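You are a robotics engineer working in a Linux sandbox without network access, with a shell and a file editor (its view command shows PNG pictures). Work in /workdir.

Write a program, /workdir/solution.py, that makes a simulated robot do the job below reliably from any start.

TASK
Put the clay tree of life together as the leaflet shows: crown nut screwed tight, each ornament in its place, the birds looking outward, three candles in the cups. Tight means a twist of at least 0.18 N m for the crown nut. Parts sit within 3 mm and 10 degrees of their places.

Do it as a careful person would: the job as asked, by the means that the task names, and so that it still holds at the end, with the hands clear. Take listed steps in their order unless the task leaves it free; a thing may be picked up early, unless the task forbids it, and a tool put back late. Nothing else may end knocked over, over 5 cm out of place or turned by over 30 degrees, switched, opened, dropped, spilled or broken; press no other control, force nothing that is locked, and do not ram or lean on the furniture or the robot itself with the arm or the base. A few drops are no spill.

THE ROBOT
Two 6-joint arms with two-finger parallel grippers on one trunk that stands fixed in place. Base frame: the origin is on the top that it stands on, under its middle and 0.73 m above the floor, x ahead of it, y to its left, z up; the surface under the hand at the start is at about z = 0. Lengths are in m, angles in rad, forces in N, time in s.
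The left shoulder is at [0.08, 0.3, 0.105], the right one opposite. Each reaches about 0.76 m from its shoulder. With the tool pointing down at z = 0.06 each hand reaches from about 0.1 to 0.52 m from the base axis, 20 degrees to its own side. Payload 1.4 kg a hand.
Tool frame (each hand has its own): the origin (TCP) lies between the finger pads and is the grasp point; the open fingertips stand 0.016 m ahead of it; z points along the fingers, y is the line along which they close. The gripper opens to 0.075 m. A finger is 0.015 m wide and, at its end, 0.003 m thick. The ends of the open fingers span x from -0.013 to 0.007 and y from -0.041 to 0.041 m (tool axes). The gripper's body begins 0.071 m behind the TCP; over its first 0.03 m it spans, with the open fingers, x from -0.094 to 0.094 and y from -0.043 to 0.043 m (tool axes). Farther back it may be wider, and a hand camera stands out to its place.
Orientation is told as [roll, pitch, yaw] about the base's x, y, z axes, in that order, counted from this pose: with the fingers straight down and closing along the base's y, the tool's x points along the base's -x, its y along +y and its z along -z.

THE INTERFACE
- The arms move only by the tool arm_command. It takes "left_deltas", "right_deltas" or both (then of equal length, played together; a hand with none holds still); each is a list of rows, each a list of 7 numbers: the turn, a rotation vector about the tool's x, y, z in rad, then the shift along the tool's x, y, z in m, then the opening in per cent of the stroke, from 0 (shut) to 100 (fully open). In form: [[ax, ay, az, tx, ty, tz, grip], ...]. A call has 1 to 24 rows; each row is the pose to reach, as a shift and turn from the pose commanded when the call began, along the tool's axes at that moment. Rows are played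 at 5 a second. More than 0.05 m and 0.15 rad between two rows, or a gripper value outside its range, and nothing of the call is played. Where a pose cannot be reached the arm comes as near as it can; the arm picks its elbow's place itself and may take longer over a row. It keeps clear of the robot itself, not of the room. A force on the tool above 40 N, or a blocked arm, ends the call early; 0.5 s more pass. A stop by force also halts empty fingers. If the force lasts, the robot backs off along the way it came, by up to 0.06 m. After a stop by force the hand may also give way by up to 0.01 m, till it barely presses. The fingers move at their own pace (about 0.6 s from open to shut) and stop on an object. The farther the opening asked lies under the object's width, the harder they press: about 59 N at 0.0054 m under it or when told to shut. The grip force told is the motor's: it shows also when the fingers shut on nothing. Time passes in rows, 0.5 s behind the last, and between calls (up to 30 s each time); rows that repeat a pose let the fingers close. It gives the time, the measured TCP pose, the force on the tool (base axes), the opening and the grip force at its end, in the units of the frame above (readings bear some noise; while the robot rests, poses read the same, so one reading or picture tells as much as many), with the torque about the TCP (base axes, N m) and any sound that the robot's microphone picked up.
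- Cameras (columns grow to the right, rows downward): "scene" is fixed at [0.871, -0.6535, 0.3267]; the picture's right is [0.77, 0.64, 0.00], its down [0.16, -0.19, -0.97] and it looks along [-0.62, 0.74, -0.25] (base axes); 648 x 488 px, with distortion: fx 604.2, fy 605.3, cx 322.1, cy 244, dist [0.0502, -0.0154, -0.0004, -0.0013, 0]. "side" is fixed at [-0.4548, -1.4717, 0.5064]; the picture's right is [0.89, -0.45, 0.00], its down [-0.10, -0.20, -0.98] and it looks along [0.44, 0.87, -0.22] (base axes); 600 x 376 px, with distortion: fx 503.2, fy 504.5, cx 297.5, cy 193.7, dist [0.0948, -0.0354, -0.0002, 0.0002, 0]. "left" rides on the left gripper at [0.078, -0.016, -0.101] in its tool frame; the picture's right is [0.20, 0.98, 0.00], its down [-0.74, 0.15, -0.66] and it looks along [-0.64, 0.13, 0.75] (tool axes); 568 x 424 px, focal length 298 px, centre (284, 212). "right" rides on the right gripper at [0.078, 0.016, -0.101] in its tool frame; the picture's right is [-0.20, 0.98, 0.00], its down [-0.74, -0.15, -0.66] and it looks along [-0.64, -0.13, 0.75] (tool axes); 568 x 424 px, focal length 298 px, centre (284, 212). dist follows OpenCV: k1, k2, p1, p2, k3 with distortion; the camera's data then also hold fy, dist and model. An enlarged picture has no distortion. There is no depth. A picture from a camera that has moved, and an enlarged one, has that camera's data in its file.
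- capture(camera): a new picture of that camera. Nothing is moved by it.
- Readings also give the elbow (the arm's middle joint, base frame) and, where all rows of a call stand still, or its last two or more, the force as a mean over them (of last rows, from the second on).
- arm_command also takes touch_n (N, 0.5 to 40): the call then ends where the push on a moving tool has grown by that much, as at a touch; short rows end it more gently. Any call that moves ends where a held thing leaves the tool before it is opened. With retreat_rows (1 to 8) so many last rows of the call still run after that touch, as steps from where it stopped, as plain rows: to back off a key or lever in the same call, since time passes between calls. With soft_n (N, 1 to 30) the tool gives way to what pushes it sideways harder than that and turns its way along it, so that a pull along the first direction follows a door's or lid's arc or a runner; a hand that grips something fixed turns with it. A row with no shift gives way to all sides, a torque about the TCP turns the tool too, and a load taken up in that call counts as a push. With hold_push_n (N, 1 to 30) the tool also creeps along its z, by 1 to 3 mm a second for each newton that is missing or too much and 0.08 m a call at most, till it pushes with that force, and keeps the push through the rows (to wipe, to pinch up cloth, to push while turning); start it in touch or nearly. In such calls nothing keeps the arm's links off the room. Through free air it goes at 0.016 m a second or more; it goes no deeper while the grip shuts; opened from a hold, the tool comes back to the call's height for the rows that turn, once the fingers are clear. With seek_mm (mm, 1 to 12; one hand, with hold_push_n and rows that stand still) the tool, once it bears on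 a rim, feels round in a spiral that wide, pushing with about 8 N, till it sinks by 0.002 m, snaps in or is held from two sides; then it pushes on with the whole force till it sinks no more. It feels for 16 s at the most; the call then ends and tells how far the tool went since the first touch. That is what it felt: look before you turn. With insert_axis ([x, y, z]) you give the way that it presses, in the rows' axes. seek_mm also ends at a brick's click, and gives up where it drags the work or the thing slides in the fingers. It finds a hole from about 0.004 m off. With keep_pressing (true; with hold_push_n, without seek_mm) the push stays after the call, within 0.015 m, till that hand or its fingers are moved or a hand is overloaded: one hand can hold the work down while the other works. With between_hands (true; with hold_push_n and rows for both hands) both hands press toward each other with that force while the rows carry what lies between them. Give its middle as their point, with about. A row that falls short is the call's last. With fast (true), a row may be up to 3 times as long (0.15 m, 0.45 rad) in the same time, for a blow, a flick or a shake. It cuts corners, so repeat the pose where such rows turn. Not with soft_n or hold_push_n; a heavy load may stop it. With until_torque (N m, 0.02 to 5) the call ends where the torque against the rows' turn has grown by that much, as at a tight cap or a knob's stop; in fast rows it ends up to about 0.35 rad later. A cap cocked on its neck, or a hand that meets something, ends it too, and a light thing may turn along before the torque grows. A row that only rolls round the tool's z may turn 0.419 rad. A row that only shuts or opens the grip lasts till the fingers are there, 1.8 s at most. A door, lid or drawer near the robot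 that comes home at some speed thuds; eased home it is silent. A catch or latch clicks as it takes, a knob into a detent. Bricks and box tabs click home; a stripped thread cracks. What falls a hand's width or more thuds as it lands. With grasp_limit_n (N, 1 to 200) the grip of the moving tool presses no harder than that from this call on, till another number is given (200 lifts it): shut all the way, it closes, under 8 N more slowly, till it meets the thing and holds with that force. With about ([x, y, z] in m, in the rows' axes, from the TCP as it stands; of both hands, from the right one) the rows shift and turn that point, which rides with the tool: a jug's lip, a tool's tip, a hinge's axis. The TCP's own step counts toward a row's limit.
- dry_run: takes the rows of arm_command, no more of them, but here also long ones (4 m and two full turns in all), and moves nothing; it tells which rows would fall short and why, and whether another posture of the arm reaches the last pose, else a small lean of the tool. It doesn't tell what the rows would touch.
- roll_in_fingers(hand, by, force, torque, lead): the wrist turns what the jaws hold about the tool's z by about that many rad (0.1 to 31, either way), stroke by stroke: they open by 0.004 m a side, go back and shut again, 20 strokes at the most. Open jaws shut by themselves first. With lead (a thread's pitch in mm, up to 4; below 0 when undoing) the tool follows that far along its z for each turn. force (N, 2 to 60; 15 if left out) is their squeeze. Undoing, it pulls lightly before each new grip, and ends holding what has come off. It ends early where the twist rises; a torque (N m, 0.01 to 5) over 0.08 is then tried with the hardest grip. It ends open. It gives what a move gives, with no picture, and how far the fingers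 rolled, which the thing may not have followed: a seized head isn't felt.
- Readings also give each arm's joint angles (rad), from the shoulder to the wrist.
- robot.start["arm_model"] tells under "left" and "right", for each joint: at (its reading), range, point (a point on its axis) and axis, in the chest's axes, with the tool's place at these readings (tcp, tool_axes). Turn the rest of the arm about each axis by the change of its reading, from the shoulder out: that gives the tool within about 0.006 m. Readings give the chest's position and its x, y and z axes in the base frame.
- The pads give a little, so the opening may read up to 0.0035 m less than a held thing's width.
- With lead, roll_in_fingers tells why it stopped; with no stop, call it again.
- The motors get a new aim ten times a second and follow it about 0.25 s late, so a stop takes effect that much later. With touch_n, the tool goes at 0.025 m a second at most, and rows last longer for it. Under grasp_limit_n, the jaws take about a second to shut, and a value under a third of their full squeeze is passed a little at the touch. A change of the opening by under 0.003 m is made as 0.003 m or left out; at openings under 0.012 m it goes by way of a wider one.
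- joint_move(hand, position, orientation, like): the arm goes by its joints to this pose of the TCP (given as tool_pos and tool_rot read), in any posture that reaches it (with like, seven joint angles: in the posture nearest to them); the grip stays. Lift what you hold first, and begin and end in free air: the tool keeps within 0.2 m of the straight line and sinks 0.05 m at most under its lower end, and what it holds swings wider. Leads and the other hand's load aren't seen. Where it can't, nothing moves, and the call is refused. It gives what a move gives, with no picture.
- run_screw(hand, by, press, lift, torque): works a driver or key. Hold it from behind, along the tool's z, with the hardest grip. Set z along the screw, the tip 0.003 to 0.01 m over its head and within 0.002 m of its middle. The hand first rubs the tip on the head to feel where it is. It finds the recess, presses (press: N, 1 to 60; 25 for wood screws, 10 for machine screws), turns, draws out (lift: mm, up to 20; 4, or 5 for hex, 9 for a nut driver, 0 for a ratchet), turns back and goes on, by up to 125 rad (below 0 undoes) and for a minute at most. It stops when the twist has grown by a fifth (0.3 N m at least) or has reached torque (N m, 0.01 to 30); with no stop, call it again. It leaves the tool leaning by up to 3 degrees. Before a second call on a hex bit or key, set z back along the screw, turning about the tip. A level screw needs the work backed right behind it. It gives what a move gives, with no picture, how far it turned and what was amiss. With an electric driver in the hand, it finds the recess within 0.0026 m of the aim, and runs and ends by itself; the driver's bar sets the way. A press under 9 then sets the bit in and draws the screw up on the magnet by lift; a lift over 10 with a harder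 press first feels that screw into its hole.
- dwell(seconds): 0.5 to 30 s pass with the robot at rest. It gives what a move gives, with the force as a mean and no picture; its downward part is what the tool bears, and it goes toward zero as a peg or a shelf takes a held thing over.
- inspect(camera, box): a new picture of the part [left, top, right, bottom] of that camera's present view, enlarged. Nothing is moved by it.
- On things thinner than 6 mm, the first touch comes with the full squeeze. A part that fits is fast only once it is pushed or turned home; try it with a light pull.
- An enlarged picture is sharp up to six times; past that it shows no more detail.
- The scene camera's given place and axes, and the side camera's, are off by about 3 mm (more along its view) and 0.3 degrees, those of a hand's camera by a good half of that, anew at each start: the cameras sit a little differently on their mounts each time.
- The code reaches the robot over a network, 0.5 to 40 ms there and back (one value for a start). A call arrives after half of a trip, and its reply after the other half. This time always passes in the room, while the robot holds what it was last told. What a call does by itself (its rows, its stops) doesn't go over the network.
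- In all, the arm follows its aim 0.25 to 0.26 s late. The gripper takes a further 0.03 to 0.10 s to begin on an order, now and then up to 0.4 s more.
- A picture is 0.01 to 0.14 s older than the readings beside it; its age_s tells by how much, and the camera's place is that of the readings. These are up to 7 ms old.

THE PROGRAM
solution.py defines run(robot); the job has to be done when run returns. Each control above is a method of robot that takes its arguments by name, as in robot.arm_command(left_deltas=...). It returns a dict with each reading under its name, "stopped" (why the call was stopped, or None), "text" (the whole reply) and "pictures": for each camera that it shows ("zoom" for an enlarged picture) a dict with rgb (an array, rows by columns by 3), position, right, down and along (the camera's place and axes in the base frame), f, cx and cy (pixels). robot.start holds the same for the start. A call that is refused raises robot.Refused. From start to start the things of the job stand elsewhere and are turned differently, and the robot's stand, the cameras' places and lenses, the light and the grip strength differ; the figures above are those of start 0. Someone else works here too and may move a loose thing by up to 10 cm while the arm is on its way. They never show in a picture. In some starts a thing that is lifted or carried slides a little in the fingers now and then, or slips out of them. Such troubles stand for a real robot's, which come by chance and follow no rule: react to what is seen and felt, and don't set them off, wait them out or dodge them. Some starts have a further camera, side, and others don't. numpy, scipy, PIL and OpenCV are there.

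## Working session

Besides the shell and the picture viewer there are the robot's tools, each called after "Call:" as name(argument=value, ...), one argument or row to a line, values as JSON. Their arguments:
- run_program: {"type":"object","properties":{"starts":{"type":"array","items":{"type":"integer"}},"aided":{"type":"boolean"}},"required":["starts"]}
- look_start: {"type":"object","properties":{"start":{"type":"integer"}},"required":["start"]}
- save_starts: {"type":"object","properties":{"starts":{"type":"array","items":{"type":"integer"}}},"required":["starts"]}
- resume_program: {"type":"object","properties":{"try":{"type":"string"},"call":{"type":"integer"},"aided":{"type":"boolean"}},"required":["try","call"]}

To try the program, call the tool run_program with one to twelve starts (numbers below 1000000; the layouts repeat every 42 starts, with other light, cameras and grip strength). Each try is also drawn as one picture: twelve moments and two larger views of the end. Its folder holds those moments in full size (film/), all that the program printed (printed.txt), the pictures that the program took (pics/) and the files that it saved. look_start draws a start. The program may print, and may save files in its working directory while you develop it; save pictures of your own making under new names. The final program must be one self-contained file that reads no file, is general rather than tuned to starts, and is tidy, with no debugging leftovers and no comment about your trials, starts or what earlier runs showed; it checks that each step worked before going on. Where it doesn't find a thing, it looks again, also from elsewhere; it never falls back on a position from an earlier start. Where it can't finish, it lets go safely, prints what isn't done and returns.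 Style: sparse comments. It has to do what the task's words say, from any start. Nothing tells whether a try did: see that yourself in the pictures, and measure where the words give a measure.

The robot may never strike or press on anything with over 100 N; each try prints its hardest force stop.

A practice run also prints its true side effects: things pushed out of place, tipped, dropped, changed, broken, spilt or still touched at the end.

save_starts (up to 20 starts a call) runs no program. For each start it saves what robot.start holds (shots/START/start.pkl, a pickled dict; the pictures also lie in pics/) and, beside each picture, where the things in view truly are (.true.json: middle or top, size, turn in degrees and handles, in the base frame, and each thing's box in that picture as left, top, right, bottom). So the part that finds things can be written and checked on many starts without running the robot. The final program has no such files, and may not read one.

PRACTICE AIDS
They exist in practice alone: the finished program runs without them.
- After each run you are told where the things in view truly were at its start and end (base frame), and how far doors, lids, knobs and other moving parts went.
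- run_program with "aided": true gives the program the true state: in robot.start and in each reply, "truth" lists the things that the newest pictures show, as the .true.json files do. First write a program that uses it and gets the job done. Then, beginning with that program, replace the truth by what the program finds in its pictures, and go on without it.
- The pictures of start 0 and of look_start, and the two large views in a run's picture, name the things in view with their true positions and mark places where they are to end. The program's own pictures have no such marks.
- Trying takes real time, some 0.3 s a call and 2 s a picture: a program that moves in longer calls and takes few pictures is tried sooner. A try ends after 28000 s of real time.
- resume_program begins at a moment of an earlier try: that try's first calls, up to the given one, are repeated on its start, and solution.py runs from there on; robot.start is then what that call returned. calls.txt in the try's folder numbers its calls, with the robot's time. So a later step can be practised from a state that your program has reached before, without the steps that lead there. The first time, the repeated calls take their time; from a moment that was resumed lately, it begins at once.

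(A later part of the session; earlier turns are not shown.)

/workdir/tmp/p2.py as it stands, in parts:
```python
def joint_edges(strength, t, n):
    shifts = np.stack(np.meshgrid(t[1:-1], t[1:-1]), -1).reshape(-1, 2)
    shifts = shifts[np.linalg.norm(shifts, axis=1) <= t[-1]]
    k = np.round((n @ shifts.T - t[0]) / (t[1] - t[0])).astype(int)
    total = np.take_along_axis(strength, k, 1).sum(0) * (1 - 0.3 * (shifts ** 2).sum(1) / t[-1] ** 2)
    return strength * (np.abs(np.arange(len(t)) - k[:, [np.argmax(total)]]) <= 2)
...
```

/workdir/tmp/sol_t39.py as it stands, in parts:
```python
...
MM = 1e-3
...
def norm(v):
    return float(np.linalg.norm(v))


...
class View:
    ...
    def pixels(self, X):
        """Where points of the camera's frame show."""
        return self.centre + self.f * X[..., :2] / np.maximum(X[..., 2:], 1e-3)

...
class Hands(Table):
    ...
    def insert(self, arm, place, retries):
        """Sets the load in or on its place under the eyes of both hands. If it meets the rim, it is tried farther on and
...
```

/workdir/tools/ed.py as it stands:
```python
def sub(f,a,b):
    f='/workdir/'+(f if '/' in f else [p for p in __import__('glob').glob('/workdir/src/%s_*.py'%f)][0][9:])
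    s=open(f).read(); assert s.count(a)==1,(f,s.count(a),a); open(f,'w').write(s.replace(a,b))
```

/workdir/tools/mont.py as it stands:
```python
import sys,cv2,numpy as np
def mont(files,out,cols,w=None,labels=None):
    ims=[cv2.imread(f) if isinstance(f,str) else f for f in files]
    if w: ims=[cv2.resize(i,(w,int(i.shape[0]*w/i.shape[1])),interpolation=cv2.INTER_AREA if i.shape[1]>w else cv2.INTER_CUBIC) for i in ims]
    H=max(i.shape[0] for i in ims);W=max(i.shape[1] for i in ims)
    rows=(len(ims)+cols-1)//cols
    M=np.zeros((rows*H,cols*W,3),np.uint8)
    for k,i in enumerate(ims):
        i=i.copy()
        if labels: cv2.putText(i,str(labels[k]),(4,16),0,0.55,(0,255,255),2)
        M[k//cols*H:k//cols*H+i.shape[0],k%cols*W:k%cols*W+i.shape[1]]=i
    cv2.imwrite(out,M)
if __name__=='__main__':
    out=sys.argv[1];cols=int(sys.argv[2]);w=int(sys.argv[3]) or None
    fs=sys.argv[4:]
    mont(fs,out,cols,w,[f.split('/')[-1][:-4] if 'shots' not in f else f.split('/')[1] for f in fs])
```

```bash
cd /workdir && cat src/g_eyes.py; cat tools/replay.py
```

```text
# ---------------------------------------------------------------- moving about and looking

WIDE, NARROW = (12, 8, 5, 3, 2, 1), (6, 4, 2, 1, 0.6)
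LOOKOUTS = [(0.22, 0.08), (0.42, 0.1), (0.32, 0.34), (0.2, 0.5), (0.42, 0.4), (0.15, 0.2)]


class Trouble(Exception):
    """A step did not go as planned."""


class NoWay(Trouble):
    """No safe move was found, and nothing has moved."""


class Table:
    """The arms and the things on the table, as far as they are known. Shades only keep the arms away."""

    def __init__(self, robot):
        self.robot = robot
        self.rng = np.random.default_rng(1)
        self.kinds = make_kinds()
        self.kit = []
        self.arms = [Arm(robot, hand) for hand in HANDS]
        self.foot = Thing(self.kinds["foot"], pose(spin(2, -np.pi / 2), [0.3, 0, 0]))
        self.things, self.fixtures, self.shades, self.unseen = [self.foot], [], [], Thing(Unseen())
        self.glances, self.lost_at, self.yard, self.leeway = [], self.foot.centre, None, 0.0

    def other(self, arm):
        return self.arms[arm is self.arms[0]]

    def fixed(self):
        """What cannot be moved. The robot keeps clear of its mounts by itself, so they may be given some leeway."""
        mounts = [Thing(self.kinds["arm mount"], arm.base @ pose(None, BASE[arm.hand] - self.leeway * EX)) for arm in self.arms]
        return mounts + [Thing(self.kinds["pole"])] + self.fixtures

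    def standing(self, *without):
        return self.fixed() + [t for t in self.things if not any(t.carried_by(w) for w in without)]

    def obstacles(self, *without):
        return self.standing(*without) + self.shades + [self.unseen]

    def neighbour(self, arm, postures=None, margin=0.015):
        other = self.other(arm)
        return [Thing(Limb(other, [other.q] if postures is None else postures, margin))]

    @contextmanager
    def wary(self, floor):
        """Keeps the arms above what may stand anywhere."""
        before, self.unseen.kind.floor = self.unseen.kind.floor, floor
        try:
            yield
        finally:
            self.unseen.kind.floor = before

    def move(self, thing, T):
        change = T @ inv(thing.pose)
        for t in self.things:
            if t.carried_by(thing):
                t.pose = change @ t.pose
                t.pose[:3, :3] = turn(turn_of(t.pose[:3, :3]))

    def forget(self, thing):
        self.lost_at = thing.centre * [1, 1, 0]
        self.things = [t for t in self.things if t is self.foot or not t.carried_by(thing)]

    def follow_up(self, arm, whole):
        """After a move: the load has gone along, unless it has left the fingers."""
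        if arm.load:
            thing = arm.load
            self.move(thing, arm.tool @ arm.held)
            if not whole:
                arm.jaws(0, rows=5)
            if arm.opening < 0.001:
                arm.load = None
                self.forget(thing)
                raise Trouble(f"the {thing.kind.name} left the fingers")
        if not whole:
            arm.mishaps.append(arm.q)
            raise Trouble("the arm was stopped")

    def travel(self, arm, q, may_clear=True):
        """Moves an arm to a posture; the other arm goes home first if it is in the way and may be sent."""
        load, opening = arm.load and (arm.load.kind, arm.held), arm.opening if arm.load else arm.grip
        if may_clear and distances(self.neighbour(arm, margin=0.05), *arm.balls(np.linspace(arm.q, q, 8), opening)).min() < 0.02:
            self.park(self.other(arm))
        path = find_path(arm, q, opening, self.standing(arm.load) + self.neighbour(arm), self.shades + [self.unseen], load, self.rng)
        if path is not None:
            arm.trail = np.vstack([arm.q, path])
            self.follow_up(arm, arm.follow(path, rest=2))
        elif may_clear:
            self.park(self.other(arm), False)
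            self.travel(arm, q, False)
        else:
            raise NoWay("no free way for the arm")

    def park(self, arm, may_clear=True):
        if np.abs(arm.q - arm.home).max() > 0.1:
            try:
                self.travel(arm, arm.home, False)
            except NoWay:
                if not may_clear:
                    raise
                self.park(self.other(arm), False)
                self.travel(arm, arm.home, False)

    def visit(self, arm, q, opening=STROKE, may_clear=True):
        """Takes an empty hand to a posture and opens it as soon as there is room; tells whether there was a way."""
        if clearance(arm, arm.q[None], opening, self.standing())[0] > 0.005:
            arm.grip = opening
        try:
            self.travel(arm, q, may_clear)
        except NoWay:
            return False
        if arm.grip != opening:
            arm.jaws(opening)
        return True

    def viewpoints(self, arm, target, near, far, without=(), steep=(25, 90), beside=None, count=4000):
        """Postures in which the camera has the target in plain view, and the directions it looks along.
        The other arm is taken to be at home unless its postures are given."""
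        rng, out = self.rng, target - BASE[arm.hand]
        slope = np.arcsin(rng.uniform(*np.sin(np.radians(steep)), count))
        R = spin(2, rng.normal(np.arctan2(out[1], out[0]), 1.2, count)) @ spin(1, np.pi / 2 + slope)
        R = R @ spin(2, rng.normal(np.pi / 2, 1.0, count))
        eyes = target - R[..., 2] * rng.uniform(near, far, (count, 1))
        Q, room = arm.solve(pose(R @ spin(0, -rng.uniform(0.2, 0.35, count)), eyes) @ inv(arm.lens))
        Q, eyes = Q[room > 0.1][:count // 8], eyes[room > 0.1][:count // 8]
        if not len(Q):
            return Q, eyes
        beside = [self.other(arm).home] if beside is None else beside
        rays = unit(eyes - target)
        sight = target + rays[:, None] * np.geomspace(0.012, 0.85 * np.linalg.norm(eyes - target, axis=1), 24).T[..., None]
        links = arm.balls(Q, STROKE)[0][:, :len(LINK_RADII) - 3]
        ok = np.linalg.norm(sight[:, :, None] - links[:, None], axis=-1).min((1, 2)) > 0.07
        ok &= distances(self.standing(*without) + self.neighbour(arm, beside[:1], -0.004), sight, 0.0) > 0.005
        ok &= clearance(arm, Q, STROKE, self.obstacles() + self.neighbour(arm, beside)) > 0.025
        return Q[ok], -rays[ok]

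    def look(self, arm, around=None, margin=0.0):
        view = arm.look(around, margin)
        view.hands = [o for a in self.arms for shape, T in a.fingers() for o in outlines(view, shape, T)]
        return view

    def around(self, point, radius, without=None):
        """Shapes and poses of the parts and racks near a point."""
        things = self.things + [t for t in self.fixtures if "rack" in t.kind.name]
        return [(t.kind.shape, t.pose) for t in things if t is not without and norm(t.centre - point) < t.kind.radius + radius]

    def fit(self, views, thing, belief, reaches, start=None):
        start = thing.pose if start is None else start
        if thing.kind.round:
            belief = belief.copy()
            belief[:3, :3] = inv(inv(belief[:3, :3]) + 0.05 * np.outer(start[:3, 2], start[:3, 2]))
        return Fit(views, thing.kind, start, belief, self.around(thing.centre, thing.kind.radius + 0.11, thing), reaches)

    # ------------------------------------------------------------ the foot, and the arms' flaws

    def glance(self, arm, point):
        """A wide picture of a point from above, as far as the arm can get one."""
        Q, rays = self.viewpoints(arm, point, 0.28, 0.55, self.things, (45, 90))
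        if len(Q):
            self.visit(arm, Q[np.argmin(np.linalg.norm((Q - arm.q) * JOINT_EFFORT, axis=1) + 3 * rays[:, 2])])
        return self.look(arm)

    def spot_foot(self, arm, view):
        """Looks straight at the foot if the picture shows it, and takes its pose from it and the parts on it."""
        foot, before = self.foot, self.foot.pose
        score, spot = find_disc(view)
        if score < 0.2 or spot[1] * arm.side < -0.15 and not self.other(arm).load:
            return False
        if not arm.has_in_view(view.pose, foot.kind.balls + spot).all():
            spot = find_disc(self.glance(arm, spot))[1]
        view, tree = self.look(arm, foot.kind.points + spot, 0.02), copy.copy(foot.kind)
        tree.shape = [Piece(p.colour, apply(inv(before) @ t.pose, p.points) / MM)
                      for t in self.things if t.carried_by(foot) for p in t.kind.shape]
        belief = information([0.05, 0.05, 0.3], [0.015, 0.015, 0.002])
        fits = [Fit([view], tree, pose(spin(2, yaw), spot), belief, [], WIDE) for yaw in heading(before) + np.arange(-75, 91, 15) * DEG]
        self.move(foot, max(fits, key=lambda fit: fit.score).pose)
        best = self.fit([view], foot, information([0.05, 0.05, 0.01], 0.002), NARROW[2:])
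        found = foot.kind.like(levelled(best.pose, foot.kind.centre / 4), before)
        moved = best.score > 0.5 and np.abs(apply(found, foot.kind.points) - apply(before, foot.kind.points)).max() > 0.004
        self.move(foot, found if moved else before)
        return best.score > 0.5

    def find_foot(self):
        """Looks for the foot where it was, then along the table."""
        arms = sorted((arm for arm in self.arms if not arm.load), key=lambda arm: norm(BASE[arm.hand] - self.foot.centre))
        spots = [(arm, self.foot.centre * [1, 1, 0]) for arm in arms]
        spots += [(arm, np.array([x, y * arm.side, 0])) for x, y in LOOKOUTS for arm in arms]
        with self.wary(0.155):
            if not any(self.spot_foot(arm, self.glance(arm, spot)) for arm, spot in spots * 2):
                raise Trouble("the foot is not to be found")

    def learn(self, arm, movable, count):
        """Learns the arm's flaws by looking at the foot from many sides; tells whether the sightings agree."""
        foot, visited, wanted = self.foot, [], len(arm.sightings) + count
        self.park(self.other(arm))
        for _ in range(2 * count + 1):
            Q = np.vstack([self.viewpoints(arm, foot.centre, 0.2, far, [foot], (20, 90))[0] for far in (0.3, 0.45, 0.7)])
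            if len(arm.sightings) == wanted or not len(Q):
                break
            distance = np.linalg.norm((arm.forward(Q) @ arm.lens)[:, :3, 3] - foot.centre, axis=1)
            tips = arm.forward(Q)[:, :3, 3]
            merit = -4 * distance - 0.15 * np.linalg.norm((Q - arm.q) * JOINT_EFFORT, axis=1)
            merit -= 1.0 * ((tips[:, 2] < 0.18) & (np.linalg.norm((tips - foot.centre)[:, :2], axis=1) < 0.16))
            if visited:
                merit += cdist(Q * [2, 1, 1, 1.3, 1.3, 0.6], np.array(visited) * [2, 1, 1, 1.3, 1.3, 0.6]).min(1)
            visited.append(Q[np.argmax(merit)])
            if self.visit(arm, visited[-1]):
                view = self.look(arm, foot.points, 0.01 if len(arm.sightings) > 1 else 0.05)
                fit = self.fit([view], foot, information(0.12, 0.04), (35, 25, 16, 10, 6, 4, 2, 1))
                if fit.score < 0.25:
                    return False
                if fit.score > 0.45:
                    arm.sightings.append([arm.reading, inv(view.pose) @ fit.pose, fit.weights, None])
                    stand, worst = calibrate(arm, foot, movable)
                    if worst > 6:
                        return False
                    self.move(foot, stand)
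        return len(arm.sightings) >= 4

    def learn_both(self, count):
        """Both arms learn from the foot; they start afresh if it has not stood still meanwhile."""
        for _ in range(4):
            near, far = sorted(self.arms, key=lambda arm: norm(BASE[arm.hand] - self.foot.centre))
            before = [(arm.flaws, len(arm.sightings)) for arm in self.arms]
            if self.learn(near, True, count) and self.learn(far, False, count) and self.learn(near, False, 1):
                for sighting in near.sightings + far.sightings:
                    sighting[3] = self.foot.pose if sighting[3] is None else sighting[3]
                return
            for arm, (flaws, kept) in zip(self.arms, before):
                arm.assume(flaws)
                del arm.sightings[kept:]
            self.find_foot()
        raise Trouble("the foot could not be seen well enough")

    # ------------------------------------------------------------ searching

    def patches(self, arm, view, shrink, point, without=None):
        screens = arm.fingers() + [(t.kind.shape, t.pose) for t in self.fixtures if t.kind.name == "leaflet"]
        view.slack = 0.0015
        return find_patches(view, self.around(point, 2, without), screens, shrink, view.scale(point))

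    def close_up(self, arm, points, kinds, without=None):
        """The patches that might be one of the kinds, in an enlarged picture of these points."""
        view, middle = self.look(arm, points, 0.022), (points.min(0) + points.max(0)) / 2
        reach = (0.5 * np.ptp(points, axis=0).max() + 0.015) * view.scale(middle)
        return [p for p in self.patches(arm, view, 4, middle, without)
                if any(p.might_be(k) for k in kinds) and norm(p.middle - view.project(middle)) < reach][:4]

    def identify(self, arm, patch, kinds):
        """Adds the thing that a patch of a wide picture shows, if it is of one of the kinds."""
        rays = patch.view.direction(patch.pixels)
        points = patch.view.pose[:3, 3] + rays * norm(patch.point - patch.view.pose[:3, 3])
        others = self.around(patch.point, 0.2)
        found = [(*recognise([p], [k for k in kinds if p.might_be(k)], others), p) for p in self.close_up(arm, points, kinds)]
        for score, kind, T, patch in sorted(found, key=lambda f: -f[0]):
            if score > 0.55 and np.mean(distances(self.things, apply(T, kind.balls)[:, None], 0.0) < 0.001) < 0.1:
                self.things.append(Thing(kind, kind.settled(T), patch))
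                return

    def confirm(self, arm, thing):
        """Holds a second view against the first. A thing that it does not bear out is forgotten."""
        first, others = thing.glimpse, self.around(thing.centre, 0.2, thing)
        kinds = [k for k in self.missing(True) if first.might_be(k)]
        found = [recognise([first, second], [k for k in kinds if second.might_be(k)], others)
                 for second in self.close_up(arm, thing.points, [thing.kind], thing)]
        score, kind, T = max(found, key=lambda f: f[0], default=(0, None, None))
        if score > 0.6:
            thing.kind, thing.pose, thing.glimpse = kind, kind.settled(T), None
        else:
            self.things.remove(thing)

    def missing(self, sure=False):
        """The kinds of which the table has too few."""
        found = [t.kind for t in self.things if not (sure and t.glimpse)]
        return [kind for kind in dict.fromkeys(self.kit) if found.count(kind) < self.kit.count(kind)]

    @staticmethod
    def shows(arm, cameras, X, before):
        """Which points the cameras show from above, and from another direction than before."""
        rays = unit(X - cameras[..., None, :3, 3])
        return arm.has_in_view(cameras, X) & (rays[..., 2] < -0.55) & ((rays * before).sum(-1) < 0.93)

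    def next_view(self, X, worth, before):
        """Sends an arm where most of the points' worth is in view. Points that no arm gets to see lose worth."""
        best = (0, None, None)
        for arm in self.arms:
            chance = worth ** 2 * (np.linalg.norm(X - BASE[arm.hand], axis=1) < 0.66) + 1e-12
            for k in self.rng.choice(len(X), 3, p=chance / chance.sum()):
                Q = self.viewpoints(arm, X[k], 0.22, 0.5, self.things, (35, 90), count=2000)[0][:80]
                if not len(Q):
                    worth[k] *= 0.6
                    continue
                gain = self.shows(arm, arm.forward(Q) @ arm.lens, X, before) @ worth
                gain = gain / (2.5 + np.linalg.norm((Q - arm.q) * JOINT_EFFORT, axis=1))
                best = max(best, (gain.max(), arm, Q[np.argmax(gain)]), key=lambda b: b[0])
        return best[1] if best[1] and self.visit(*best[1:]) else None

    def search(self, near, spread):
        """Looks over the table, beginning round a point, till every part of the kit is seen from two sides."""
        cells = np.mgrid[0.0:0.68:0.03, -0.75:0.68:0.03, 0.015:0.02].reshape(3, -1).T
        cells = cells[distances([t for t in self.fixed() if "rack" not in t.kind.name], cells[:, None], 0.0) > 0.006]
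        worth, leads = 1 / (1 + (np.linalg.norm(cells - near, axis=1) / spread) ** 3), np.zeros(len(cells))
        for _ in range(45):
            if not self.missing(True):
                break
            unsure = [t for t in self.things if t.glimpse]
            X = np.vstack([cells] + [t.centre for t in unsure])
            before = np.vstack([0 * cells] + [t.glimpse.view.direction(t.glimpse.middle) for t in unsure])
            worth /= worth.max()
            wanted = (worth + leads) * (1 if self.missing() else 0.001)
            wanted, start = np.r_[wanted, np.full(len(unsure), 10.0)], wanted + 1e-15
            arm = self.next_view(X, wanted, before)
            fade = wanted[:len(cells)] / start
            if arm:
                view = self.look(arm)
                self.glances.append((arm, arm.reading, view))
                shown = self.shows(arm, view.pose, X, before)
                sight = X[:, None] + np.linspace(0.03, 0.5, 16)[:, None] * (view.pose[:3, 3] - X[:, None])
                fade *= np.where(shown, np.where(distances(self.things + self.fixtures, sight, 0.0) > 0.008, 0.03, 0.4), 1)[:len(cells)]
            worth, leads = worth * fade, leads * fade * 0.8
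            if arm:
                for k, thing in enumerate(unsure, len(cells)):
                    if shown[k] and distances([t for t in self.things if t is not thing], sight[k:k + 1], 0.0)[0] > 0.008:
                        self.confirm(arm, thing)
                for point in self.scan(arm, view, cells):
                    leads[np.argmin(np.linalg.norm(cells - point, axis=1))] = 6
        self.things = [t for t in self.things if not t.glimpse or t.kind in self.missing(True)]

    def scan(self, arm, view, cells):
        """Identifies what is new in a wide picture; returns the places of patches at its edges."""
        leads = []
        for patch in self.patches(arm, view, 1, view.pose[:3, 3] * [1, 1, 0]):
            kinds = [k for k in self.missing(True) if patch.might_be(k)]
            known = distances(self.things, patch.point[None, None], 0.0)[0] < 0.001
            if kinds and not known and np.linalg.norm(cells - patch.point, axis=1).min() < 0.04:
                if self.shows(arm, view.pose, patch.point[None], 0)[0]:
                    self.identify(arm, patch, kinds)
                else:
                    leads.append(patch.point)
        return leads

    def find_fixtures(self):
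        """Finds the leaflet and the racks in the wide pictures taken so far."""
        for arm, reading, view in self.glances:
            view.pose = arm.camera(reading)
        views, masks, self.fixtures = [g[2] for g in self.glances], [g[0].screen for g in self.glances], []
        for name, least in (("leaflet", 0.15), ("pin rack", 0.55), ("candle rack", 0.55)):
            kind = self.kinds[name]
            (x0, y0, _), (x1, y1, top) = kind.points.min(0), kind.points.max(0)
            near, far, low = (0.4, 0.15, 0.002) if name == "leaflet" else (0.1, x1, top)
            corners = np.array([(x0, y0, low), (x0, y1, low), (far, y1, top), (far, y0, top)])
            spots = np.mgrid[near:0.66:0.009, -0.7:0.6:0.009, 0:1].reshape(3, -1).T
            spots = spots[distances([self.foot] + self.fixtures, spots[:, None] + corners / 2 - [0, 0, 0.003], 0.0) > 0.005]
            score, T = find_board(views, masks, corners, pose(np.tile(np.eye(3), (len(spots), 1, 1)), spots))
            if score > least:
                self.fixtures.append(Thing(kind, T))

    def fence_in(self):
        """The yard is the part of the table that the kit is known to have to itself; the fence takes in the robot too."""
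        points = [t.points[:, :2] for t in self.things + self.fixtures]
        self.yard = ConvexHull(np.vstack(points + ([self.yard.points[self.yard.vertices]] if self.yard else [])))
        self.unseen.kind.fence = ConvexHull(np.vstack([self.yard.points] + [t.points[:, :2] for t in self.fixed()]))

    def survey(self):
        """Finds the foot, learns the arms by it, then finds the fixtures and the parts."""
        with self.wary(0.155):
            for (x, y), arm in itertools.product(LOOKOUTS[2::-1], self.arms):
                view = self.glance(arm, np.array([x, y * arm.side, 0]))
                self.glances.append((arm, arm.reading, view))
            self.move(self.foot, pose(self.foot.pose[:3, :3], max((find_disc(g[2]) for g in self.glances), key=lambda f: f[0])[1]))
        self.find_foot()
        with self.wary(0.085):
            self.learn_both(6)
            self.find_fixtures()
            self.search(self.foot.centre, 0.45)
        self.find_fixtures()
        self.fence_in()
"""replay.py 'run glob' kinds out.pkl [draw regex]: re-runs the in-hand fits of logged insertions on their pictures"""
exec(open('/workdir/tools/dev.py').read()); exec(open('/workdir/tools/runs.py').read())
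import re
if os.environ.get('PATCH'): exec(open(os.environ['PATCH']).read())
_k=make_kinds(); make_kinds=lambda: _k
out=[]; ims=[]; names=[]; want=sys.argv[4] if len(sys.argv)>4 else None
for run in sorted(glob.glob(sys.argv[1])):
    L=open(run+'/log.txt').read().split('\n')
    for i,l in enumerate(L):
        m=re.match(r'  carry (.*?) \[(.*?)\] tilt (\d+) (\w+) cost \S+ w (\S+) in part (\d+).*-> (.*?) \[.*call (\d+)',l)
        if not m or not re.search(sys.argv[2],m[1]) or m[7] in('free spot','foot'): continue
        tag=f'{run.split("start")[1]}:{m[8]}'
        if want and not re.fullmatch(want,tag): continue
        seg=[]; bad=False
        for x in L[i+1:]:
            bad='TROUBLE' in x
            if re.match(r'[A-Z]',x) or bad: break
            seg.append(x)
        cn=lambda x:int(re.search(r'c(\d+)$',x)[1])
        loc=[cn(x) for x in seg if x.startswith('       locate')]; pin=[float(x.split()[3]) for x in seg if x.startswith('    pinch')]
        sf=glob.glob(run+'/state_%04d_fill*.pkl'%int(m[8]))
        if not pin or not sf: continue
        job=job_of(sf[0]); hand=HANDS.index(m[4]); arm=job.arms[hand]; eye=job.other(arm); c=np.array(m[2].split(),float)/1e3; eye.opening=STROKE
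        thing=min(job.things,key=lambda t:norm(t.centre-c)); place=job.named[m[7]]; rows=[]
        try:
            views=[]
            for k,cc in enumerate(dict.fromkeys(loc)):
                v=view_of(job,run,cc,hand,float(m[5])/1e3+SLACK)
                if views: views[-1].slack=0.0015
                views=views[-1:]+[v]; job.locate(views,thing,NARROW if k else WIDE)
            held=inv(arm.tool)@thing.pose; mid=apply(held,thing.kind.centre)
            if thing.kind.round: held=nudged(held,np.r_[turn_of(swing(held[:3,2],held[:3,2]*[1,0,1])),0,0,0],mid); held[1,3]-=mid[1]
            arm.load,arm.held,arm.opening=thing,held,pin[0]/1e3; arm.pinched=held.copy()
            arms=[arm]; whole=False; done=set(); stage='lift'; last=[]
            _fit=job.fit
            def fit(views,t,*a,**k):
                f=_fit(views,t,*a,**k)
                if t is thing: last.append((f,views))
                return f
            job.fit=fit
            for x in seg:
                if x.startswith('    post'): arms=[arm,eye][:int(x.split()[1])]; whole=True; stage='whole'
                if x.startswith('    descend'): stage='in'
                if x.startswith('    bear') and stage in('in','whole') and not whole and float(x.split()[1])>place.depth*1e3: stage='over'
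                if x.startswith('       fit_load') and cn(x) not in done:
                    done.add(cn(x)); n=len(arms) if stage!='lift' else 1
                    vs=[view_of(job,run,cn(x)-n+1+k,HANDS.index(a.hand)) for k,a in enumerate(arms[:n])]
                    for v in vs: v.hands=[o for a in arms[:n] for shape,T in a.fingers() for o in outlines(v,shape,T)]
                    job.move(thing,arm.tool@arm.held); it=iter(vs); job.look=lambda *a,**k: next(it); last.clear()
                    off=job.look_at_load(arm) if stage=='lift' else job.watch(arms,place,whole); whole=False
                    f,fv=min(last,key=lambda p:norm(p[0].pose[:3,3]-thing.pose[:3,3]))
                    rows.append((stage,f.score,(thing.pose[:3,3]-place.pose[:3,3]-place.depth*EZ)*1e3,(arm.held[:3,3]-held[:3,3])*1e3,angle(thing.pose[:3,2],EZ)/DEG,angle(arm.held[:3,2],held[:3,2])/DEG))
                    if want:
                        print(tag,cn(x),stage,'%.2f'%f.score,*rows[-1][2:4],'%.1f %.1f'%rows[-1][4:])
                        for v in fv: ims.append(draw(v,[(thing.kind.shape,thing.pose)],gain=1.3)); names.append(f'{tag} {cn(x)} {stage} {f.score:.2f}')
        except (Trouble,ValueError) as e: print(tag,'!',e)
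        out.append(dict(tag=tag,kind=m[1],tilt=int(m[6]),rows=rows,bad=bad,descents=sum(x.startswith('    descend') for x in seg)))
pickle.dump(out,open(sys.argv[3],'wb'))
if want: mont(ims[:20],'/workdir/tmp/m1.png',4,440,names[:20])
by={}
for c in out:
    r=c['rows']
    if len(r)>2 and r[-1][0]=='in' and not c['bad']:
        j=np.array([x[3] for x in r[1:]])
        by.setdefault(c['kind'],[]).append((np.hypot(*r[-1][2][:2]),np.linalg.norm(np.diff(j,axis=0),axis=1).max(),max(x[5] for x in r),np.mean([x[1] for x in r[1:]]),r[0][1]))
for k,v in by.items():
    v=np.array(v); P=lambda j,q=(50,90,100):np.percentile(v[:,j],q).round(2)
    print(k.ljust(14),len(v),'seen',P(0),'jump',P(1),'tilt',P(2),'score',P(3,(0,10,50)),'lift',P(4,(0,50)))
```

```bash
cd /workdir && cat tools/dev.py | head -30; (time python tools/replay.py 'runs/03[679]_*' 'cactus|flower|bird|bough|bead|nut|candle' tmp/r_base.pkl > tmp/r_base.txt 2>&1) 2>tmp/t1 & 
cd /workdir && (time PATCH=tmp/p2.py python tools/replay.py 'runs/03[679]_*' 'cactus|flower|bird|bough|bead|nut|candle' tmp/r_p2.pkl > tmp/r_p2.txt 2>&1) 2>tmp/t2; wait; cat tmp/r_base.txt tmp/r_p2.txt tmp/t1
```

```text
import sys,glob,pickle,os
sys.path.insert(0,'/workdir/tools')
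from mont import mont
import grid
def source(upto='z'): return ''.join(open(f).read() for f in sorted(glob.glob('/workdir/src/?_*.py')) if os.path.basename(f)[0]<=upto)
for _f in sorted(glob.glob('/workdir/src/?_*.py')): exec(compile(open(_f).read(),_f,'exec'))
np.set_printoptions(precision=2,suppress=True,linewidth=170)
def draw(view,items,others=(),up=1,im=None,col=(255,255,255),gain=1):
    if im is None:
        im=(255*(view.rgb[:,:,::-1]/255)**(1/gain)).astype(np.uint8).copy()
        if up!=1: im=cv2.resize(im,None,fx=up,fy=up,interpolation=cv2.INTER_CUBIC)
    for k,(s,T) in enumerate(items):
        h=[o for j,(s2,P) in enumerate(list(items)+list(others)) if j!=k for o in outlines(view,s2,P)]
        X,n,a,b=contour(view,s,T,h,4/up)
        for p in view.pixels(X)*up: cv2.circle(im,(int(p[0]*16-8),int(p[1]*16-8)),14,col,-1,cv2.LINE_AA,4)
    return im
def aspic(view): return dict(rgb=view.rgb.astype(np.uint8),position=view.pose[:3,3],right=view.pose[:3,0],down=view.pose[:3,1],along=view.pose[:3,2],f=view.f,cx=view.centre[0],cy=view.centre[1])
def rd(r,h):
    T=pose(Rotation.from_euler('xyz',r[h+'_tool_rot']).as_matrix()@DOWN,r[h+'_tool_pos'])
    return T,inverse(h,T)[0]
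def sdist(view,piece,T,q):
    uv=view.pixels(apply(inv(view.pose)@T,piece.points)); P=uv[cv2.convexHull(uv.astype(np.float32),returnPoints=False)[:,0]]
    e=np.roll(P,-1,0)-P; k=np.linalg.norm(e,axis=1)>1e-3; n=unit(e[k,::-1]*[1,-1])
    return (q@n.T-(n*P[k]).sum(1)).max(1)
def owned(view,shape,T,others,reach,step=4):
    X,n,a,b=contour(view,shape,T,others,step); uv=view.pixels(X)
    if len(X)<8: return None
    at,cl=find_borders(view,uv,n,a,b,reach)
    own=outlines(view,shape,T); Tc=inv(view.pose)@T
    idx=np.array([k for k,p in enumerate(shape) if Outline(view,p,Tc).shown])
Still running in the background as job /tmp/bash_jobs.1000/a34ca01f9ce5 (pid 6081).
```

```bash
cd /workdir; cat /tmp/bash_jobs.1000/a34ca01f9ce5/rc 2>/dev/null; ps aux | grep replay | head; cat tmp/r_base.txt tmp/r_p2.txt tmp/t1 tmp/t2
```

```text
0
agent     6228  0.0  0.0   4320  2680 ?        S    14:26   0:00 grep replay
42:803 ! the yellow bird does not show in the fingers
cactus         52 seen [0.7  1.12 1.63] jump [1.26 1.95 2.58] tilt [1.52 2.78 5.25] score [0.45 0.54 0.65] lift [0.38 0.64]
long bough     26 seen [0.87 1.77 2.45] jump [0.95 2.68 3.91] tilt [0.77 1.94 4.87] score [0.46 0.49 0.61] lift [0.29 0.68]
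pink flower    26 seen [0.49 0.76 0.88] jump [1.22 2.32 4.3 ] tilt [1.07 2.2  2.85] score [0.5  0.55 0.7 ] lift [0.31 0.72]
orange flower  23 seen [0.61 0.75 0.98] jump [1.09 2.41 3.03] tilt [1.38 3.44 4.88] score [0.45 0.48 0.59] lift [0.27 0.5 ]
bead           26 seen [0.93 1.88 2.13] jump [1.38 2.76 4.8 ] tilt [ 4.41  8.03 13.7 ] score [0.39 0.49 0.56] lift [0.56 0.65]
short bough    26 seen [0.88 1.67 2.73] jump [1.18 2.   2.35] tilt [0.76 1.21 1.7 ] score [0.49 0.51 0.59] lift [0.64 0.75]
crown nut      26 seen [0.61 0.91 1.7 ] jump [1.23 1.83 2.08] tilt [2.06 4.4  7.36] score [0.53 0.56 0.62] lift [0.54 0.65]
teal bird      24 seen [0.46 0.76 0.93] jump [1.3  2.01 2.82] tilt [1.78 3.44 6.07] score [0.52 0.53 0.62] lift [0.51 0.61]
yellow bird    23 seen [0.6  0.75 1.05] jump [1.2  2.35 2.61] tilt [1.37 3.3  5.55] score [0.48 0.51 0.61] lift [0.48 0.64]
candle         75 seen [0.56 0.71 0.87] jump [ 1.16  2.13 10.99] tilt [ 1.25  2.49 15.8 ] score [0.7  0.77 0.83] lift [0.56 0.81]
70:400 ! the orange flower does not show in the fingers
42:803 ! the yellow bird does not show in the fingers
cactus         52 seen [0.66 1.1  1.92] jump [1.15 1.94 2.36] tilt [1.5  2.58 5.46] score [0.48 0.57 0.65] lift [0.45 0.67]
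long bough     26 seen [1.03 1.76 2.39] jump [0.98 2.31 3.26] tilt [0.78 1.89 4.88] score [0.44 0.48 0.61] lift [0.29 0.69]
pink flower    26 seen [0.48 0.75 0.85] jump [1.21 2.23 4.25] tilt [0.95 2.11 2.32] score [0.51 0.55 0.71] lift [0.48 0.83]
orange flower  23 seen [0.61 0.72 0.75] jump [1.13 1.77 2.51] tilt [1.36 2.88 4.43] score [0.45 0.49 0.6 ] lift [0.4  0.66]
bead           26 seen [0.95 1.72 2.28] jump [1.12 2.27 3.53] tilt [ 4.17  6.68 13.13] score [0.44 0.5  0.57] lift [0.56 0.65]
short bough    26 seen [0.95 1.74 2.76] jump [1.21 1.87 2.52] tilt [0.65 1.09 1.66] score [0.51 0.53 0.62] lift [0.64 0.75]
crown nut      26 seen [0.49 0.96 1.46] jump [1.27 1.95 2.4 ] tilt [2.48 4.14 7.36] score [0.52 0.57 0.62] lift [0.54 0.65]
teal bird      24 seen [0.45 0.74 0.95] jump [1.26 2.02 2.74] tilt [1.71 3.55 7.73] score [0.55 0.56 0.62] lift [0.65 0.79]
yellow bird    23 seen [0.59 0.76 1.08] jump [1.17 2.32 2.53] tilt [1.32 4.09 5.28] score [0.49 0.51 0.63] lift [0.61 0.8 ]
candle         75 seen [0.56 0.71 0.87] jump [ 1.16  2.13 10.99] tilt [ 1.25  2.49 15.8 ] score [0.7  0.77 0.83] lift [0.56 0.81]

real	12m52.284s
user	12m37.805s
sys	0m2.057s

real	12m50.625s
user	12m28.649s
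sys	0m2.491s
```

```bash
cd /workdir && PATCH=tmp/p2.py python tools/replay.py 'runs/03[679]_start70' 'orange' tmp/x.pkl '70:400'; grep -n "call 400" -A25 runs/03[679]_start70/log.txt | cut -c1-170 | head -40; python tools/replay.py 'runs/03[679]_start70' 'orange' tmp/x.pkl '70:400'
```

```text
70:400 415 lift 0.60 [-93.79 538.23 -58.17] [1.6  0.05 0.61] 0.5 0.6
70:400 420 whole 0.73 [ 12.34  -6.15 -12.7 ] [ 1.59 -3.03 -1.12] 3.5 1.5
70:400 423 over 0.68 [ 12.76  -6.81 -13.08] [ 0.2  -0.82 -3.53] 0.8 0.4
70:400 426 over 0.72 [ 13.12  -6.76 -11.7 ] [-0.87  1.09 -2.71] 1.2 0.8
70:400 ! the orange flower does not show in the fingers
389:FILL orange flower [call 400 t 534 real 670]
390:  carry orange flower [164.8 472.4  17.7] tilt 0 left cost 2.17 w 29.500000000000004 in part 20 on table 20 -> orange flower [260.3 -65.2  69. ] [call 400 t 534 real 
391-       locate orange flower 1 0.77 deg [ 0.3  0.6 -0. ] mm [-0.6  1.3  1.5] d217 c404
392-       locate orange flower 2 0.85 deg [ 0.3 -0.6 -0. ] mm [ 0.5 -0.3 -0.5] d218 c408
393-       locate orange flower 2 0.84 deg [ 0.1 -0.2 -0. ] mm [ 0.3 -0.2  0.4] d219 c411
394-    pinch 29.5 -> 29.8 23.1
395-    bear 25.0 off [ 1.4 -1.3  0.4] tilt 0.2 F [-0.6, -0.3, -0.7] w 29.8
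396-       fit_load orange flower 1 0.48 deg [-0.4  0.5  0. ] mm [ 0.4 -0.3  0.1] d220 c415
397-       fit_load orange flower 1 0.48 deg [-0.4  0.1 -0. ] mm [ 0.4 -0.  -0.1] d221 c415
398-    insert [call 415 t 556 real 685]
399-    post 2 [-265.9  -77.4  101. ] own [ 10.5 100.6  86.1] [call 418 t 569 real 708]
400-       follow_host long bough 2 0.52 deg [ 0.7 -0.1 -0.2] mm [-1.2 -2.8 -0. ]  c420
401-       anchored long bough 1 0.58 deg [0.4 0.1 0.9] mm [ 1.5  1.6 -0.2]  c420
402-       anchored long bough 1 0.62 deg [ 1.6 -0.6  0.6] mm [1.3 0.9 1.6]  c420
403-       fit_load orange flower 2 0.76 deg [-0.1 -0.8 -0. ] mm [-2.  -1.3  0.7] d222 c420
404-    bear 18.8 off [ 10.2  -6.6 -19.5] tilt 1.0 F [2.5, 1.0, 18.1] w 29.8
405-       anchored long bough 1 0.53 deg [ 1.2 -0.1  0.5] mm [-0.   1.1 -1.7]  c423
406-       anchored long bough 1 0.37 deg [ 1.3  0.  -1.1] mm [ 1.4 -0.5  0.4] d224 c423
407-       fit_load orange flower 2 0.7 deg [-1.   0.3  0. ] mm [ 2.7 -0.1  2.9] d225 c423
408-    bear 18.8 off [ 11.1  -5.6 -14.7] tilt 1.5 F [3.7, -1.0, 9.9] w 29.8
409-       anchored long bough 1 0.56 deg [ 1.3 -0.1 -0.1] mm [-0.8  1.6 -1.5]  c426
410-       anchored long bough 1 0.38 deg [ 1.2 -0.1 -1.3] mm [ 1.3 -0.3  0.5] d227 c426
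411-       fit_load orange flower 2 0.7 deg [-0.4  0.3 -0. ] mm [ 2.1 -1.1 -0.5] d228 c426
412-    bear 18.8 off [ -1.8   1.  -11.6] tilt 1.5 F [2.9, -3.0, 0.1] w 29.8
413-       anchored long bough 1 0.77 deg [ 1.3 -0.1 -7.4] mm [-0.2  3.5  2. ]  c429
414-       anchored long bough 1 0.07 deg [ 0.1 -0.1 -0.6] mm [-1.8  3.6  0. ] d230 c429
415-       fit_load orange flower 1 0.11 deg [1.3 1.1 0. ] mm [ 2.1  0.4 -0.3] d231 c429
70:400 415 lift 0.48 [-93.68 538.01 -58.14] [ 1.67 -0.03  0.64] 0.3 0.8
70:400 420 whole 0.76 [ 12.39  -6.76 -12.95] [ 0.96 -2.92 -0.57] 3.0 0.9
70:400 423 over 0.70 [ 12.76  -6.96 -13.56] [ 0.08 -0.79 -2.9 ] 0.8 0.4
70:400 426 over 0.71 [ 13.09  -6.78 -11.77] [-1.    1.05 -2.51] 1.1 0.8
70:400 429 over 0.62 [  8.94  -2.61 -10.68] [-2.75 11.46  0.26] 2.2 0.1
```

```bash
cd /workdir && cat > tmp/e1.py <<'EOF'
import sys
sys.path.insert(0,'tools')
from ed import sub
sub('c', '''def find_borders(view, uv, n, inside, outside, reach):
    """How far along each normal the border truly lies, and how clear it is (0 to 1)."""
''', '''def joint_edges(strength, t, n):
    """Of the edges along each normal, keeps those that one common shift explains."""
    shifts = np.stack(np.meshgrid(t[1:-1], t[1:-1]), -1).reshape(-1, 2)
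    shifts = shifts[np.linalg.norm(shifts, axis=1) <= t[-1]]
    k = np.round((n @ shifts.T - t[0]) / (t[1] - t[0])).astype(int)
    total = np.take_along_axis(strength, k, 1).sum(0) * (1 - 0.3 * (shifts ** 2).sum(1) / t[-1] ** 2)
    return strength * (np.abs(np.arange(len(t)) - k[:, [np.argmax(total)]]) <= 2)


def find_borders(view, uv, n, inside, outside, reach, near):
    """How far along each normal the border truly lies, and how clear it is (0 to 1).
    Metal has no colour of its own, so its borders count only where they are known to be near."""
''')
sub('c', '''    drop[metal] = np.minimum(change[metal] / 60, 0.7) * (reach <= 6)
''', '''    drop[metal] = joint_edges(np.minimum(change[metal] / 40, 0.8), t[3:-3], n[metal]) if near and metal.any() else 0
''')
sub('c', '''        reach = max(reach * MM * scale, 2.5)
        uv = view.pixels(X) + scale * self.slips[k, :2]
        at, clear = find_borders(view, uv, n, inside, outside, reach)
''', '''        near, reach = reach <= 5, max(reach * MM * scale, 2.5)
        uv = view.pixels(X) + scale * self.slips[k, :2]
        at, clear = find_borders(view, uv, n, inside, outside, reach, near)
''')
EOF
python tmp/e1.py; grep -n "find_borders" -r src tools | head; sed -i 's/find_borders(view,uv,n,a,b,reach)/find_borders(view,uv,n,a,b,reach,True)/' tools/dev.py; cat src/e_arm.py; cat tmp/t40.py
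```

```text
src/c_vision.py:170:def find_borders(view, uv, n, inside, outside, reach, near):
src/c_vision.py:238:        at, clear = find_borders(view, uv, n, inside, outside, reach, near)
tools/dev.py:28:    at,cl=find_borders(view,uv,n,a,b,reach)


# ---------------------------------------------------------------- arms

STROKE = 0.075
FRICTION_LAG = np.array([0.7, 3.0, 2.5, 7.0, 6.5, 6.5]) * 1e-3
# What the readings hide: joint offsets, sag per N m, turn and shift of the camera, turn and shift of the base.
FLAWS = np.r_[np.zeros(7), 1.1e-3, 1.1e-3, [0.012] * 3, np.zeros(12)]
FLAW_SPREAD = np.r_[[0.015] * 3, [0.05] * 3, 1e-5, 4e-4, 4e-4, [4e-3] * 3, [3e-3] * 3, [1.5e-3] * 3, [0.01] * 3, [8e-3] * 3]


def gravity_torques(hand, q):
    T, points, axes = chain(hand, q)
    masses = [(1, 1.4, (points[..., 1, :] + points[..., 2, :]) / 2), (2, 1.0, (points[..., 2, :] + points[..., 3, :]) / 2),
              (3, 0.8, (points[..., 3, :] + points[..., 4, :]) / 2), (5, 0.78, (T @ [-0.033, 0, -0.101, 1])[..., :3])]
    torques = np.zeros(np.shape(q))
    for last, mass, at in masses:
        lever = at[..., None, :] - points
        torques += (np.arange(6) <= last) * 9.81 * mass * (lever[..., 0] * axes[..., 1] - lever[..., 1] * axes[..., 0])
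    return torques


class Arm:
    """One arm, moved and read in true joints and poses."""

    def __init__(self, robot, hand):
        self.robot, self.hand = robot, hand
        self.side = SIDE[hand]
        self.home = np.array([0.35 * self.side, -0.3, 1.5, 1.2, 0, 0])
        self.grip, self.load, self.held, self.trail = STROKE, None, np.eye(4), self.home
        self.bias, self.sense = np.zeros(6), np.zeros(6)
        self.reply = self.read(robot.start)
        self.aim = forward(hand, self.reading)
        self.wide = View(robot.capture(camera=hand)["pictures"][hand])
        self.told_lens = inv(self.aim) @ self.wide.pose
        self.screen = painted(self.wide, self.fingers(self.aim), 1) >= 0
        self.window = ~grown(np.pad(self.screen[1:-1, 1:-1], 1, constant_values=True), 26)
        self.sightings, self.mishaps = [], []
        self.assume(FLAWS)

    def assume(self, flaws):
        self.flaws = flaws
        self.lens = nudged(np.eye(4), flaws[12:18]) @ self.told_lens
        self.base = nudged(np.eye(4), flaws[18:], BASE[self.hand])

    def read(self, reply):
        R = Rotation.from_euler("xyz", reply[self.hand + "_tool_rot"]).as_matrix() @ DOWN
        self.reading = inverse(self.hand, pose(R, reply[self.hand + "_tool_pos"]))[0]
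        self.opening = reply[self.hand + "_grip_width"]
        return reply

    def hidden(self, q):
        return self.flaws[:6] + self.flaws[6:12] * gravity_torques(self.hand, q)

    @property
    def q(self):
        return self.reading + self.hidden(self.reading)

    @property
    def tool(self):
        return self.forward(self.q)

    def forward(self, q):
        return self.base @ forward(self.hand, q)

    def solve(self, T):
        q, room = inverse(self.hand, inv(self.base) @ T)
        told = q - self.flaws[:6]
        return q, np.minimum(room, np.minimum(told - JOINT_LOW, JOINT_HIGH - told).min(-1))

    def balls(self, q, opening):
        """Middles and radii of the balls that fill links and hand, with a margin for all but the fingers."""
        T, points, axes = chain(self.hand, q)
        hand = hand_balls(self.hand, opening)
        X = np.concatenate([link_balls(points, axes), apply(T, hand[:, :3])], -2)
        return apply(self.base, X), np.r_[LINK_RADII + 0.008, hand[:, 3] + np.clip(hand[:, 3] - 0.005, 0, 0.005)]

    def fingers(self, tool=None):
        tool = self.tool if tool is None else tool
        return [(shape, tool @ pose(None, [0, side * self.opening / 2, 0])) for side, shape in HAND.items()]

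    def look(self, around=None, margin=0.0):
        """A picture, enlarged on the given points if there are any."""
        if around is None:
            view = View(self.robot.capture(camera=self.hand)["pictures"][self.hand])
        else:
            X, size = np.maximum(apply(inv(self.tool @ self.lens), around), [-9, -9, 0.03]), self.wide.size
            uv = np.clip(self.wide.pixels(X), 0, size)
            share = np.clip(((np.ptp(uv, axis=0) + 2 * margin * self.wide.f / X[:, 2].mean()) / size).max(), 1 / 6, 1)
            low = np.clip((uv.min(0) + uv.max(0) - share * size) / 2, 0, (1 - share) * size)
            box = [int(v) for v in np.r_[low, low + share * size]]
            view = View(self.robot.inspect(camera=self.hand, box=box)["pictures"]["zoom"])
        self.reading = inverse(self.hand, view.pose @ inv(self.told_lens))[0]
        view.pose = self.camera(self.reading)
        return view

    def camera(self, reading):
        return self.forward(reading + self.hidden(reading)) @ self.lens

    def has_in_view(self, cameras, X):
        """Which points each camera pose shows from near by, clear of the open hand and of the picture's edges."""
        local = apply(inv(cameras), X)
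        at = np.clip(self.wide.pixels(local), 0, self.wide.size - 1).astype(int)
        return self.window[at[..., 1], at[..., 0]] & (local[..., 2] > 0.1) & (np.linalg.norm(local, axis=-1) < 0.58)

    def jump(self, q):
        """Goes to a posture by the robot's own path, which also sets the command anew."""
        told = q - self.hidden(q)
        self.sense = np.sign(told - self.reading)
        self.aim = forward(self.hand, told)
        angles = Rotation.from_matrix(self.aim[:3, :3] @ DOWN).as_euler("xyz")
        self.read(self.robot.joint_move(hand=self.hand, position=self.aim[:3, 3].tolist(), orientation=angles.tolist(),
                                        like=joints_to_reading(self.hand, told)))
        self.bias = np.zeros(6)

    def send(self, aims, **options):
        """Plays commanded tool poses; tells whether they ran to their end."""
        steps = []
        for A, B in zip([self.aim] + aims, aims):
            x = gap(A, B)
            count = int(max(norm(x[:3]) / 0.145, norm(x[3:]) / 0.049)) + 1
            steps += [nudged(A, x * k / count) for k in range(1, count)] + [B]
        for first in range(0, len(steps), 24):
            part = steps[first:first + 24]
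            rows = [[*turn_of(D[:3, :3]).tolist(), *D[:3, 3].tolist(), float(np.clip(100 * self.grip / STROKE, 0, 100))]
                    for D in inv(self.aim) @ np.array(part)]
            self.reply = self.read(self.robot.arm_command(**{self.hand + "_deltas": rows}, **options))
            self.aim = part[-1]
            if self.reply["stopped"] or "out of reach" in self.reply["text"]:
                self.aim = forward(self.hand, self.reading + self.bias)
                return False
        return True

    def follow(self, postures, pace=1.0, rest=1, free=True, **options):
        """Goes through postures, ahead of the joints' friction. Only a move that ends in free air shows the sag."""
        corners = np.vstack([self.q, postures])
        path = np.vstack([np.linspace(a, b, int(np.abs(b - a).max() / 0.02) + 1, endpoint=False)
                          for a, b in zip(corners, corners[1:])] + [corners[-1]])
        T = forward(self.hand, path)
        turns = Rotation.from_matrix(T[1:, :3, :3] @ np.swapaxes(T[:-1, :3, :3], 1, 2)).magnitude()
        effort = np.max([np.linalg.norm(np.diff(T[:, :3, 3], axis=0), axis=1) / 0.042, turns / 0.118,
                         np.abs(np.diff(path, axis=0)).max(1) / 0.16], 0)
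        done = np.r_[0, np.cumsum(effort / pace + 1e-9)]
        for count in itertools.count(1):
            steps = np.minimum(1, np.minimum(np.arange(1, count + 1) * 0.6, np.arange(count, 0, -1) * 0.4))
            if steps.sum() >= done[-1]:
                break
        rows = np.array([np.interp(np.cumsum(steps) / steps.sum() * done[-1], done, joint) for joint in path.T]).T
        rows -= self.hidden(rows - self.flaws[:6])
        aims, anchor = [], self.reading
        for q in rows:
            moved = ((q - anchor) * self.sense > 0) | (np.abs(q - anchor) > 0.3 * FRICTION_LAG)
            self.sense, anchor = np.where(moved, np.sign(q - anchor), self.sense), np.where(moved, q, anchor)
            aims.append(forward(self.hand, np.clip(anchor + self.bias + FRICTION_LAG * self.sense, JOINT_LOW, JOINT_HIGH)))
        whole = self.send(aims + aims[-1:] * rest, **options)
        if whole and free:
            self.bias += 0.7 * np.clip(anchor - self.reading, -0.05, 0.05)
        return whole

    def line(self, T, pace=0.5, about=None, **options):
        """Goes straight to a tool pose; about is a point of the tool that is to move straight."""
        start, about = self.tool, np.zeros(3) if about is None else about
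        x = np.r_[gap(start, T)[:3], apply(T, about) - apply(start, about)]
        count = int(max(norm(x[:3]) / 0.05, norm(x[3:]) / 0.008)) + 1
        poses = np.array([nudged(start, x * k / count, apply(start, about)) for k in range(1, count + 1)])
        return self.follow(np.clip(self.solve(poses)[0], JOINT_LOW, JOINT_HIGH), pace, **options)

    def settle(self, T, tolerance, about=None, tries=3, **options):
        about = np.zeros(3) if about is None else about
        for _ in range(tries):
            if norm(apply(T, about) - apply(self.tool, about)) < tolerance and norm(gap(self.tool, T)[:3]) < 0.03:
                break
            if not self.line(T, 0.4, about, **options):
                return False
        return True

    def jaws(self, opening, squeeze=None, rows=1):
        self.grip = min(opening, STROKE)
        self.send([self.aim] * rows, **({} if squeeze is None else {"grasp_limit_n": squeeze}))


def calibrate(arm, foot, movable):
    """Finds the arm's flaws from its sightings (joint readings, the foot's pose in the camera's frame, weights, and where
    the foot stood, None if where it is now). Returns the foot's pose, which may shift only if it is movable, and the
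    worst of the sightings' misses, in standard deviations."""
    readings, seen, weights, stood = zip(*arm.sightings)
    readings, middle = np.array(readings), pose(None, foot.kind.centre)
    torques, seen = gravity_torques(arm.hand, readings), np.array(seen) @ middle
    whitening = np.swapaxes(np.linalg.cholesky(inv(inv(weights) + inv(information(2.5e-3, 6e-4)))), 1, 2)
    spread = np.r_[FLAW_SPREAD, np.array([0.3, 0.05, 0.05]) * (1 if movable else 1e-4)]

    def placed(x):
        return nudged(foot.pose, np.r_[0, 0, x[24:], 0])

    def misses(y):
        x = y * spread
        arm.assume(FLAWS + x[:24])
        found = arm.forward(readings + arm.flaws[:6] + arm.flaws[6:12] * torques) @ arm.lens @ seen
        true = np.array([placed(x) if T is None else T for T in stood]) @ middle
        off = np.c_[Rotation.from_matrix((found @ inv(true))[:, :3, :3]).as_rotvec(), (found - true)[:, :3, 3]]
        off = (whitening @ off[..., None])[..., 0]
        return np.r_[(off / (1 + (off ** 2).sum(1, keepdims=True) / 40) ** 0.25).ravel(), y]

    y = least_squares(misses, np.r_[(arm.flaws - FLAWS) / FLAW_SPREAD, 0, 0, 0], max_nfev=15).x
    worst = np.linalg.norm(misses(y)[:-len(y)].reshape(-1, 6), axis=1).max()
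    return placed(y * spread), worst
import re,glob,sys,numpy as np,collections
rows=[]
for f in sorted(glob.glob('runs/03[4-9]_*/log.txt')):
    L=open(f).read().split('\n'); name=None
    for i,l in enumerate(L):
        if l.startswith('  carry'): name=l.split('[')[0][8:].strip()
        if l.startswith('    descend'):
            seq=[];out=None
            for m in L[i+1:i+40]:
                if m.startswith('    descend') or m.startswith('FILL') or m.startswith('SCREW') or m.startswith('STRAIGHTEN') or m.startswith('REVIEW'): break
                b=re.match(r'    bear (\S+) off \[(.*?)\] tilt (\S+) F \[(.*?)\]',m)
                if b: seq.append(('b',float(b[1]),np.array(b[2].split(),float),np.array(b[4].split(','),float)))
                b=re.match(r'       fit_load .* (\d) (\S+) deg \[(.*?)\] mm \[(.*?)\]',m)
                if b: seq.append(('f',float(b[2]),np.array(b[4].split(),float),int(b[1])))
                if 'sits' in m: out='sits %s'%re.search(r' \d (\d\.\d+) deg',m)[1]
                if 'TROUBLE' in m: out='BAD '+m[20:60]; break
            rows.append((f[5:-8],name,seq,out))
by=collections.defaultdict(list)
for run,name,seq,out in rows:
    bs=[s for s in seq if s[0]=='b']
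    if not bs: continue
    down=[b for k,b in enumerate(bs) if k==0 or all(bs[j][1]<bs[j-1][1] for j in range(1,k+1))]
    first=np.hypot(*bs[0][2][:2]); f=seq[1] if len(seq)>1 and seq[1][0]=='f' else None
    seen=np.hypot(*(bs[0][2]+f[2])[:2]) if f else -1
    home=[b for b in down if b[1]==-1.0]
    last=np.hypot(*home[0][2][:2]) if home else -1
    if home and out and not out.startswith('BAD'): by[name].append((first,seen,last,home[0][2][2]))
    else: print(run,name,'first %.1f dz %.1f seen %.1f last %.1f'%(first,bs[0][2][2],seen,last),'score',f and f[1],out if home else 'retry')
for k,v in by.items():
    v=np.array(v); print(k,len(v),'first',np.percentile(v[:,0],[50,90,100]).round(1),'seen',np.percentile(v[:,1],[50,90,100]).round(1),'last',np.percentile(v[:,2],[50,90,97,100]).round(1),'dz',np.percentile(v[:,3],[50,90,100]).round(1))
```

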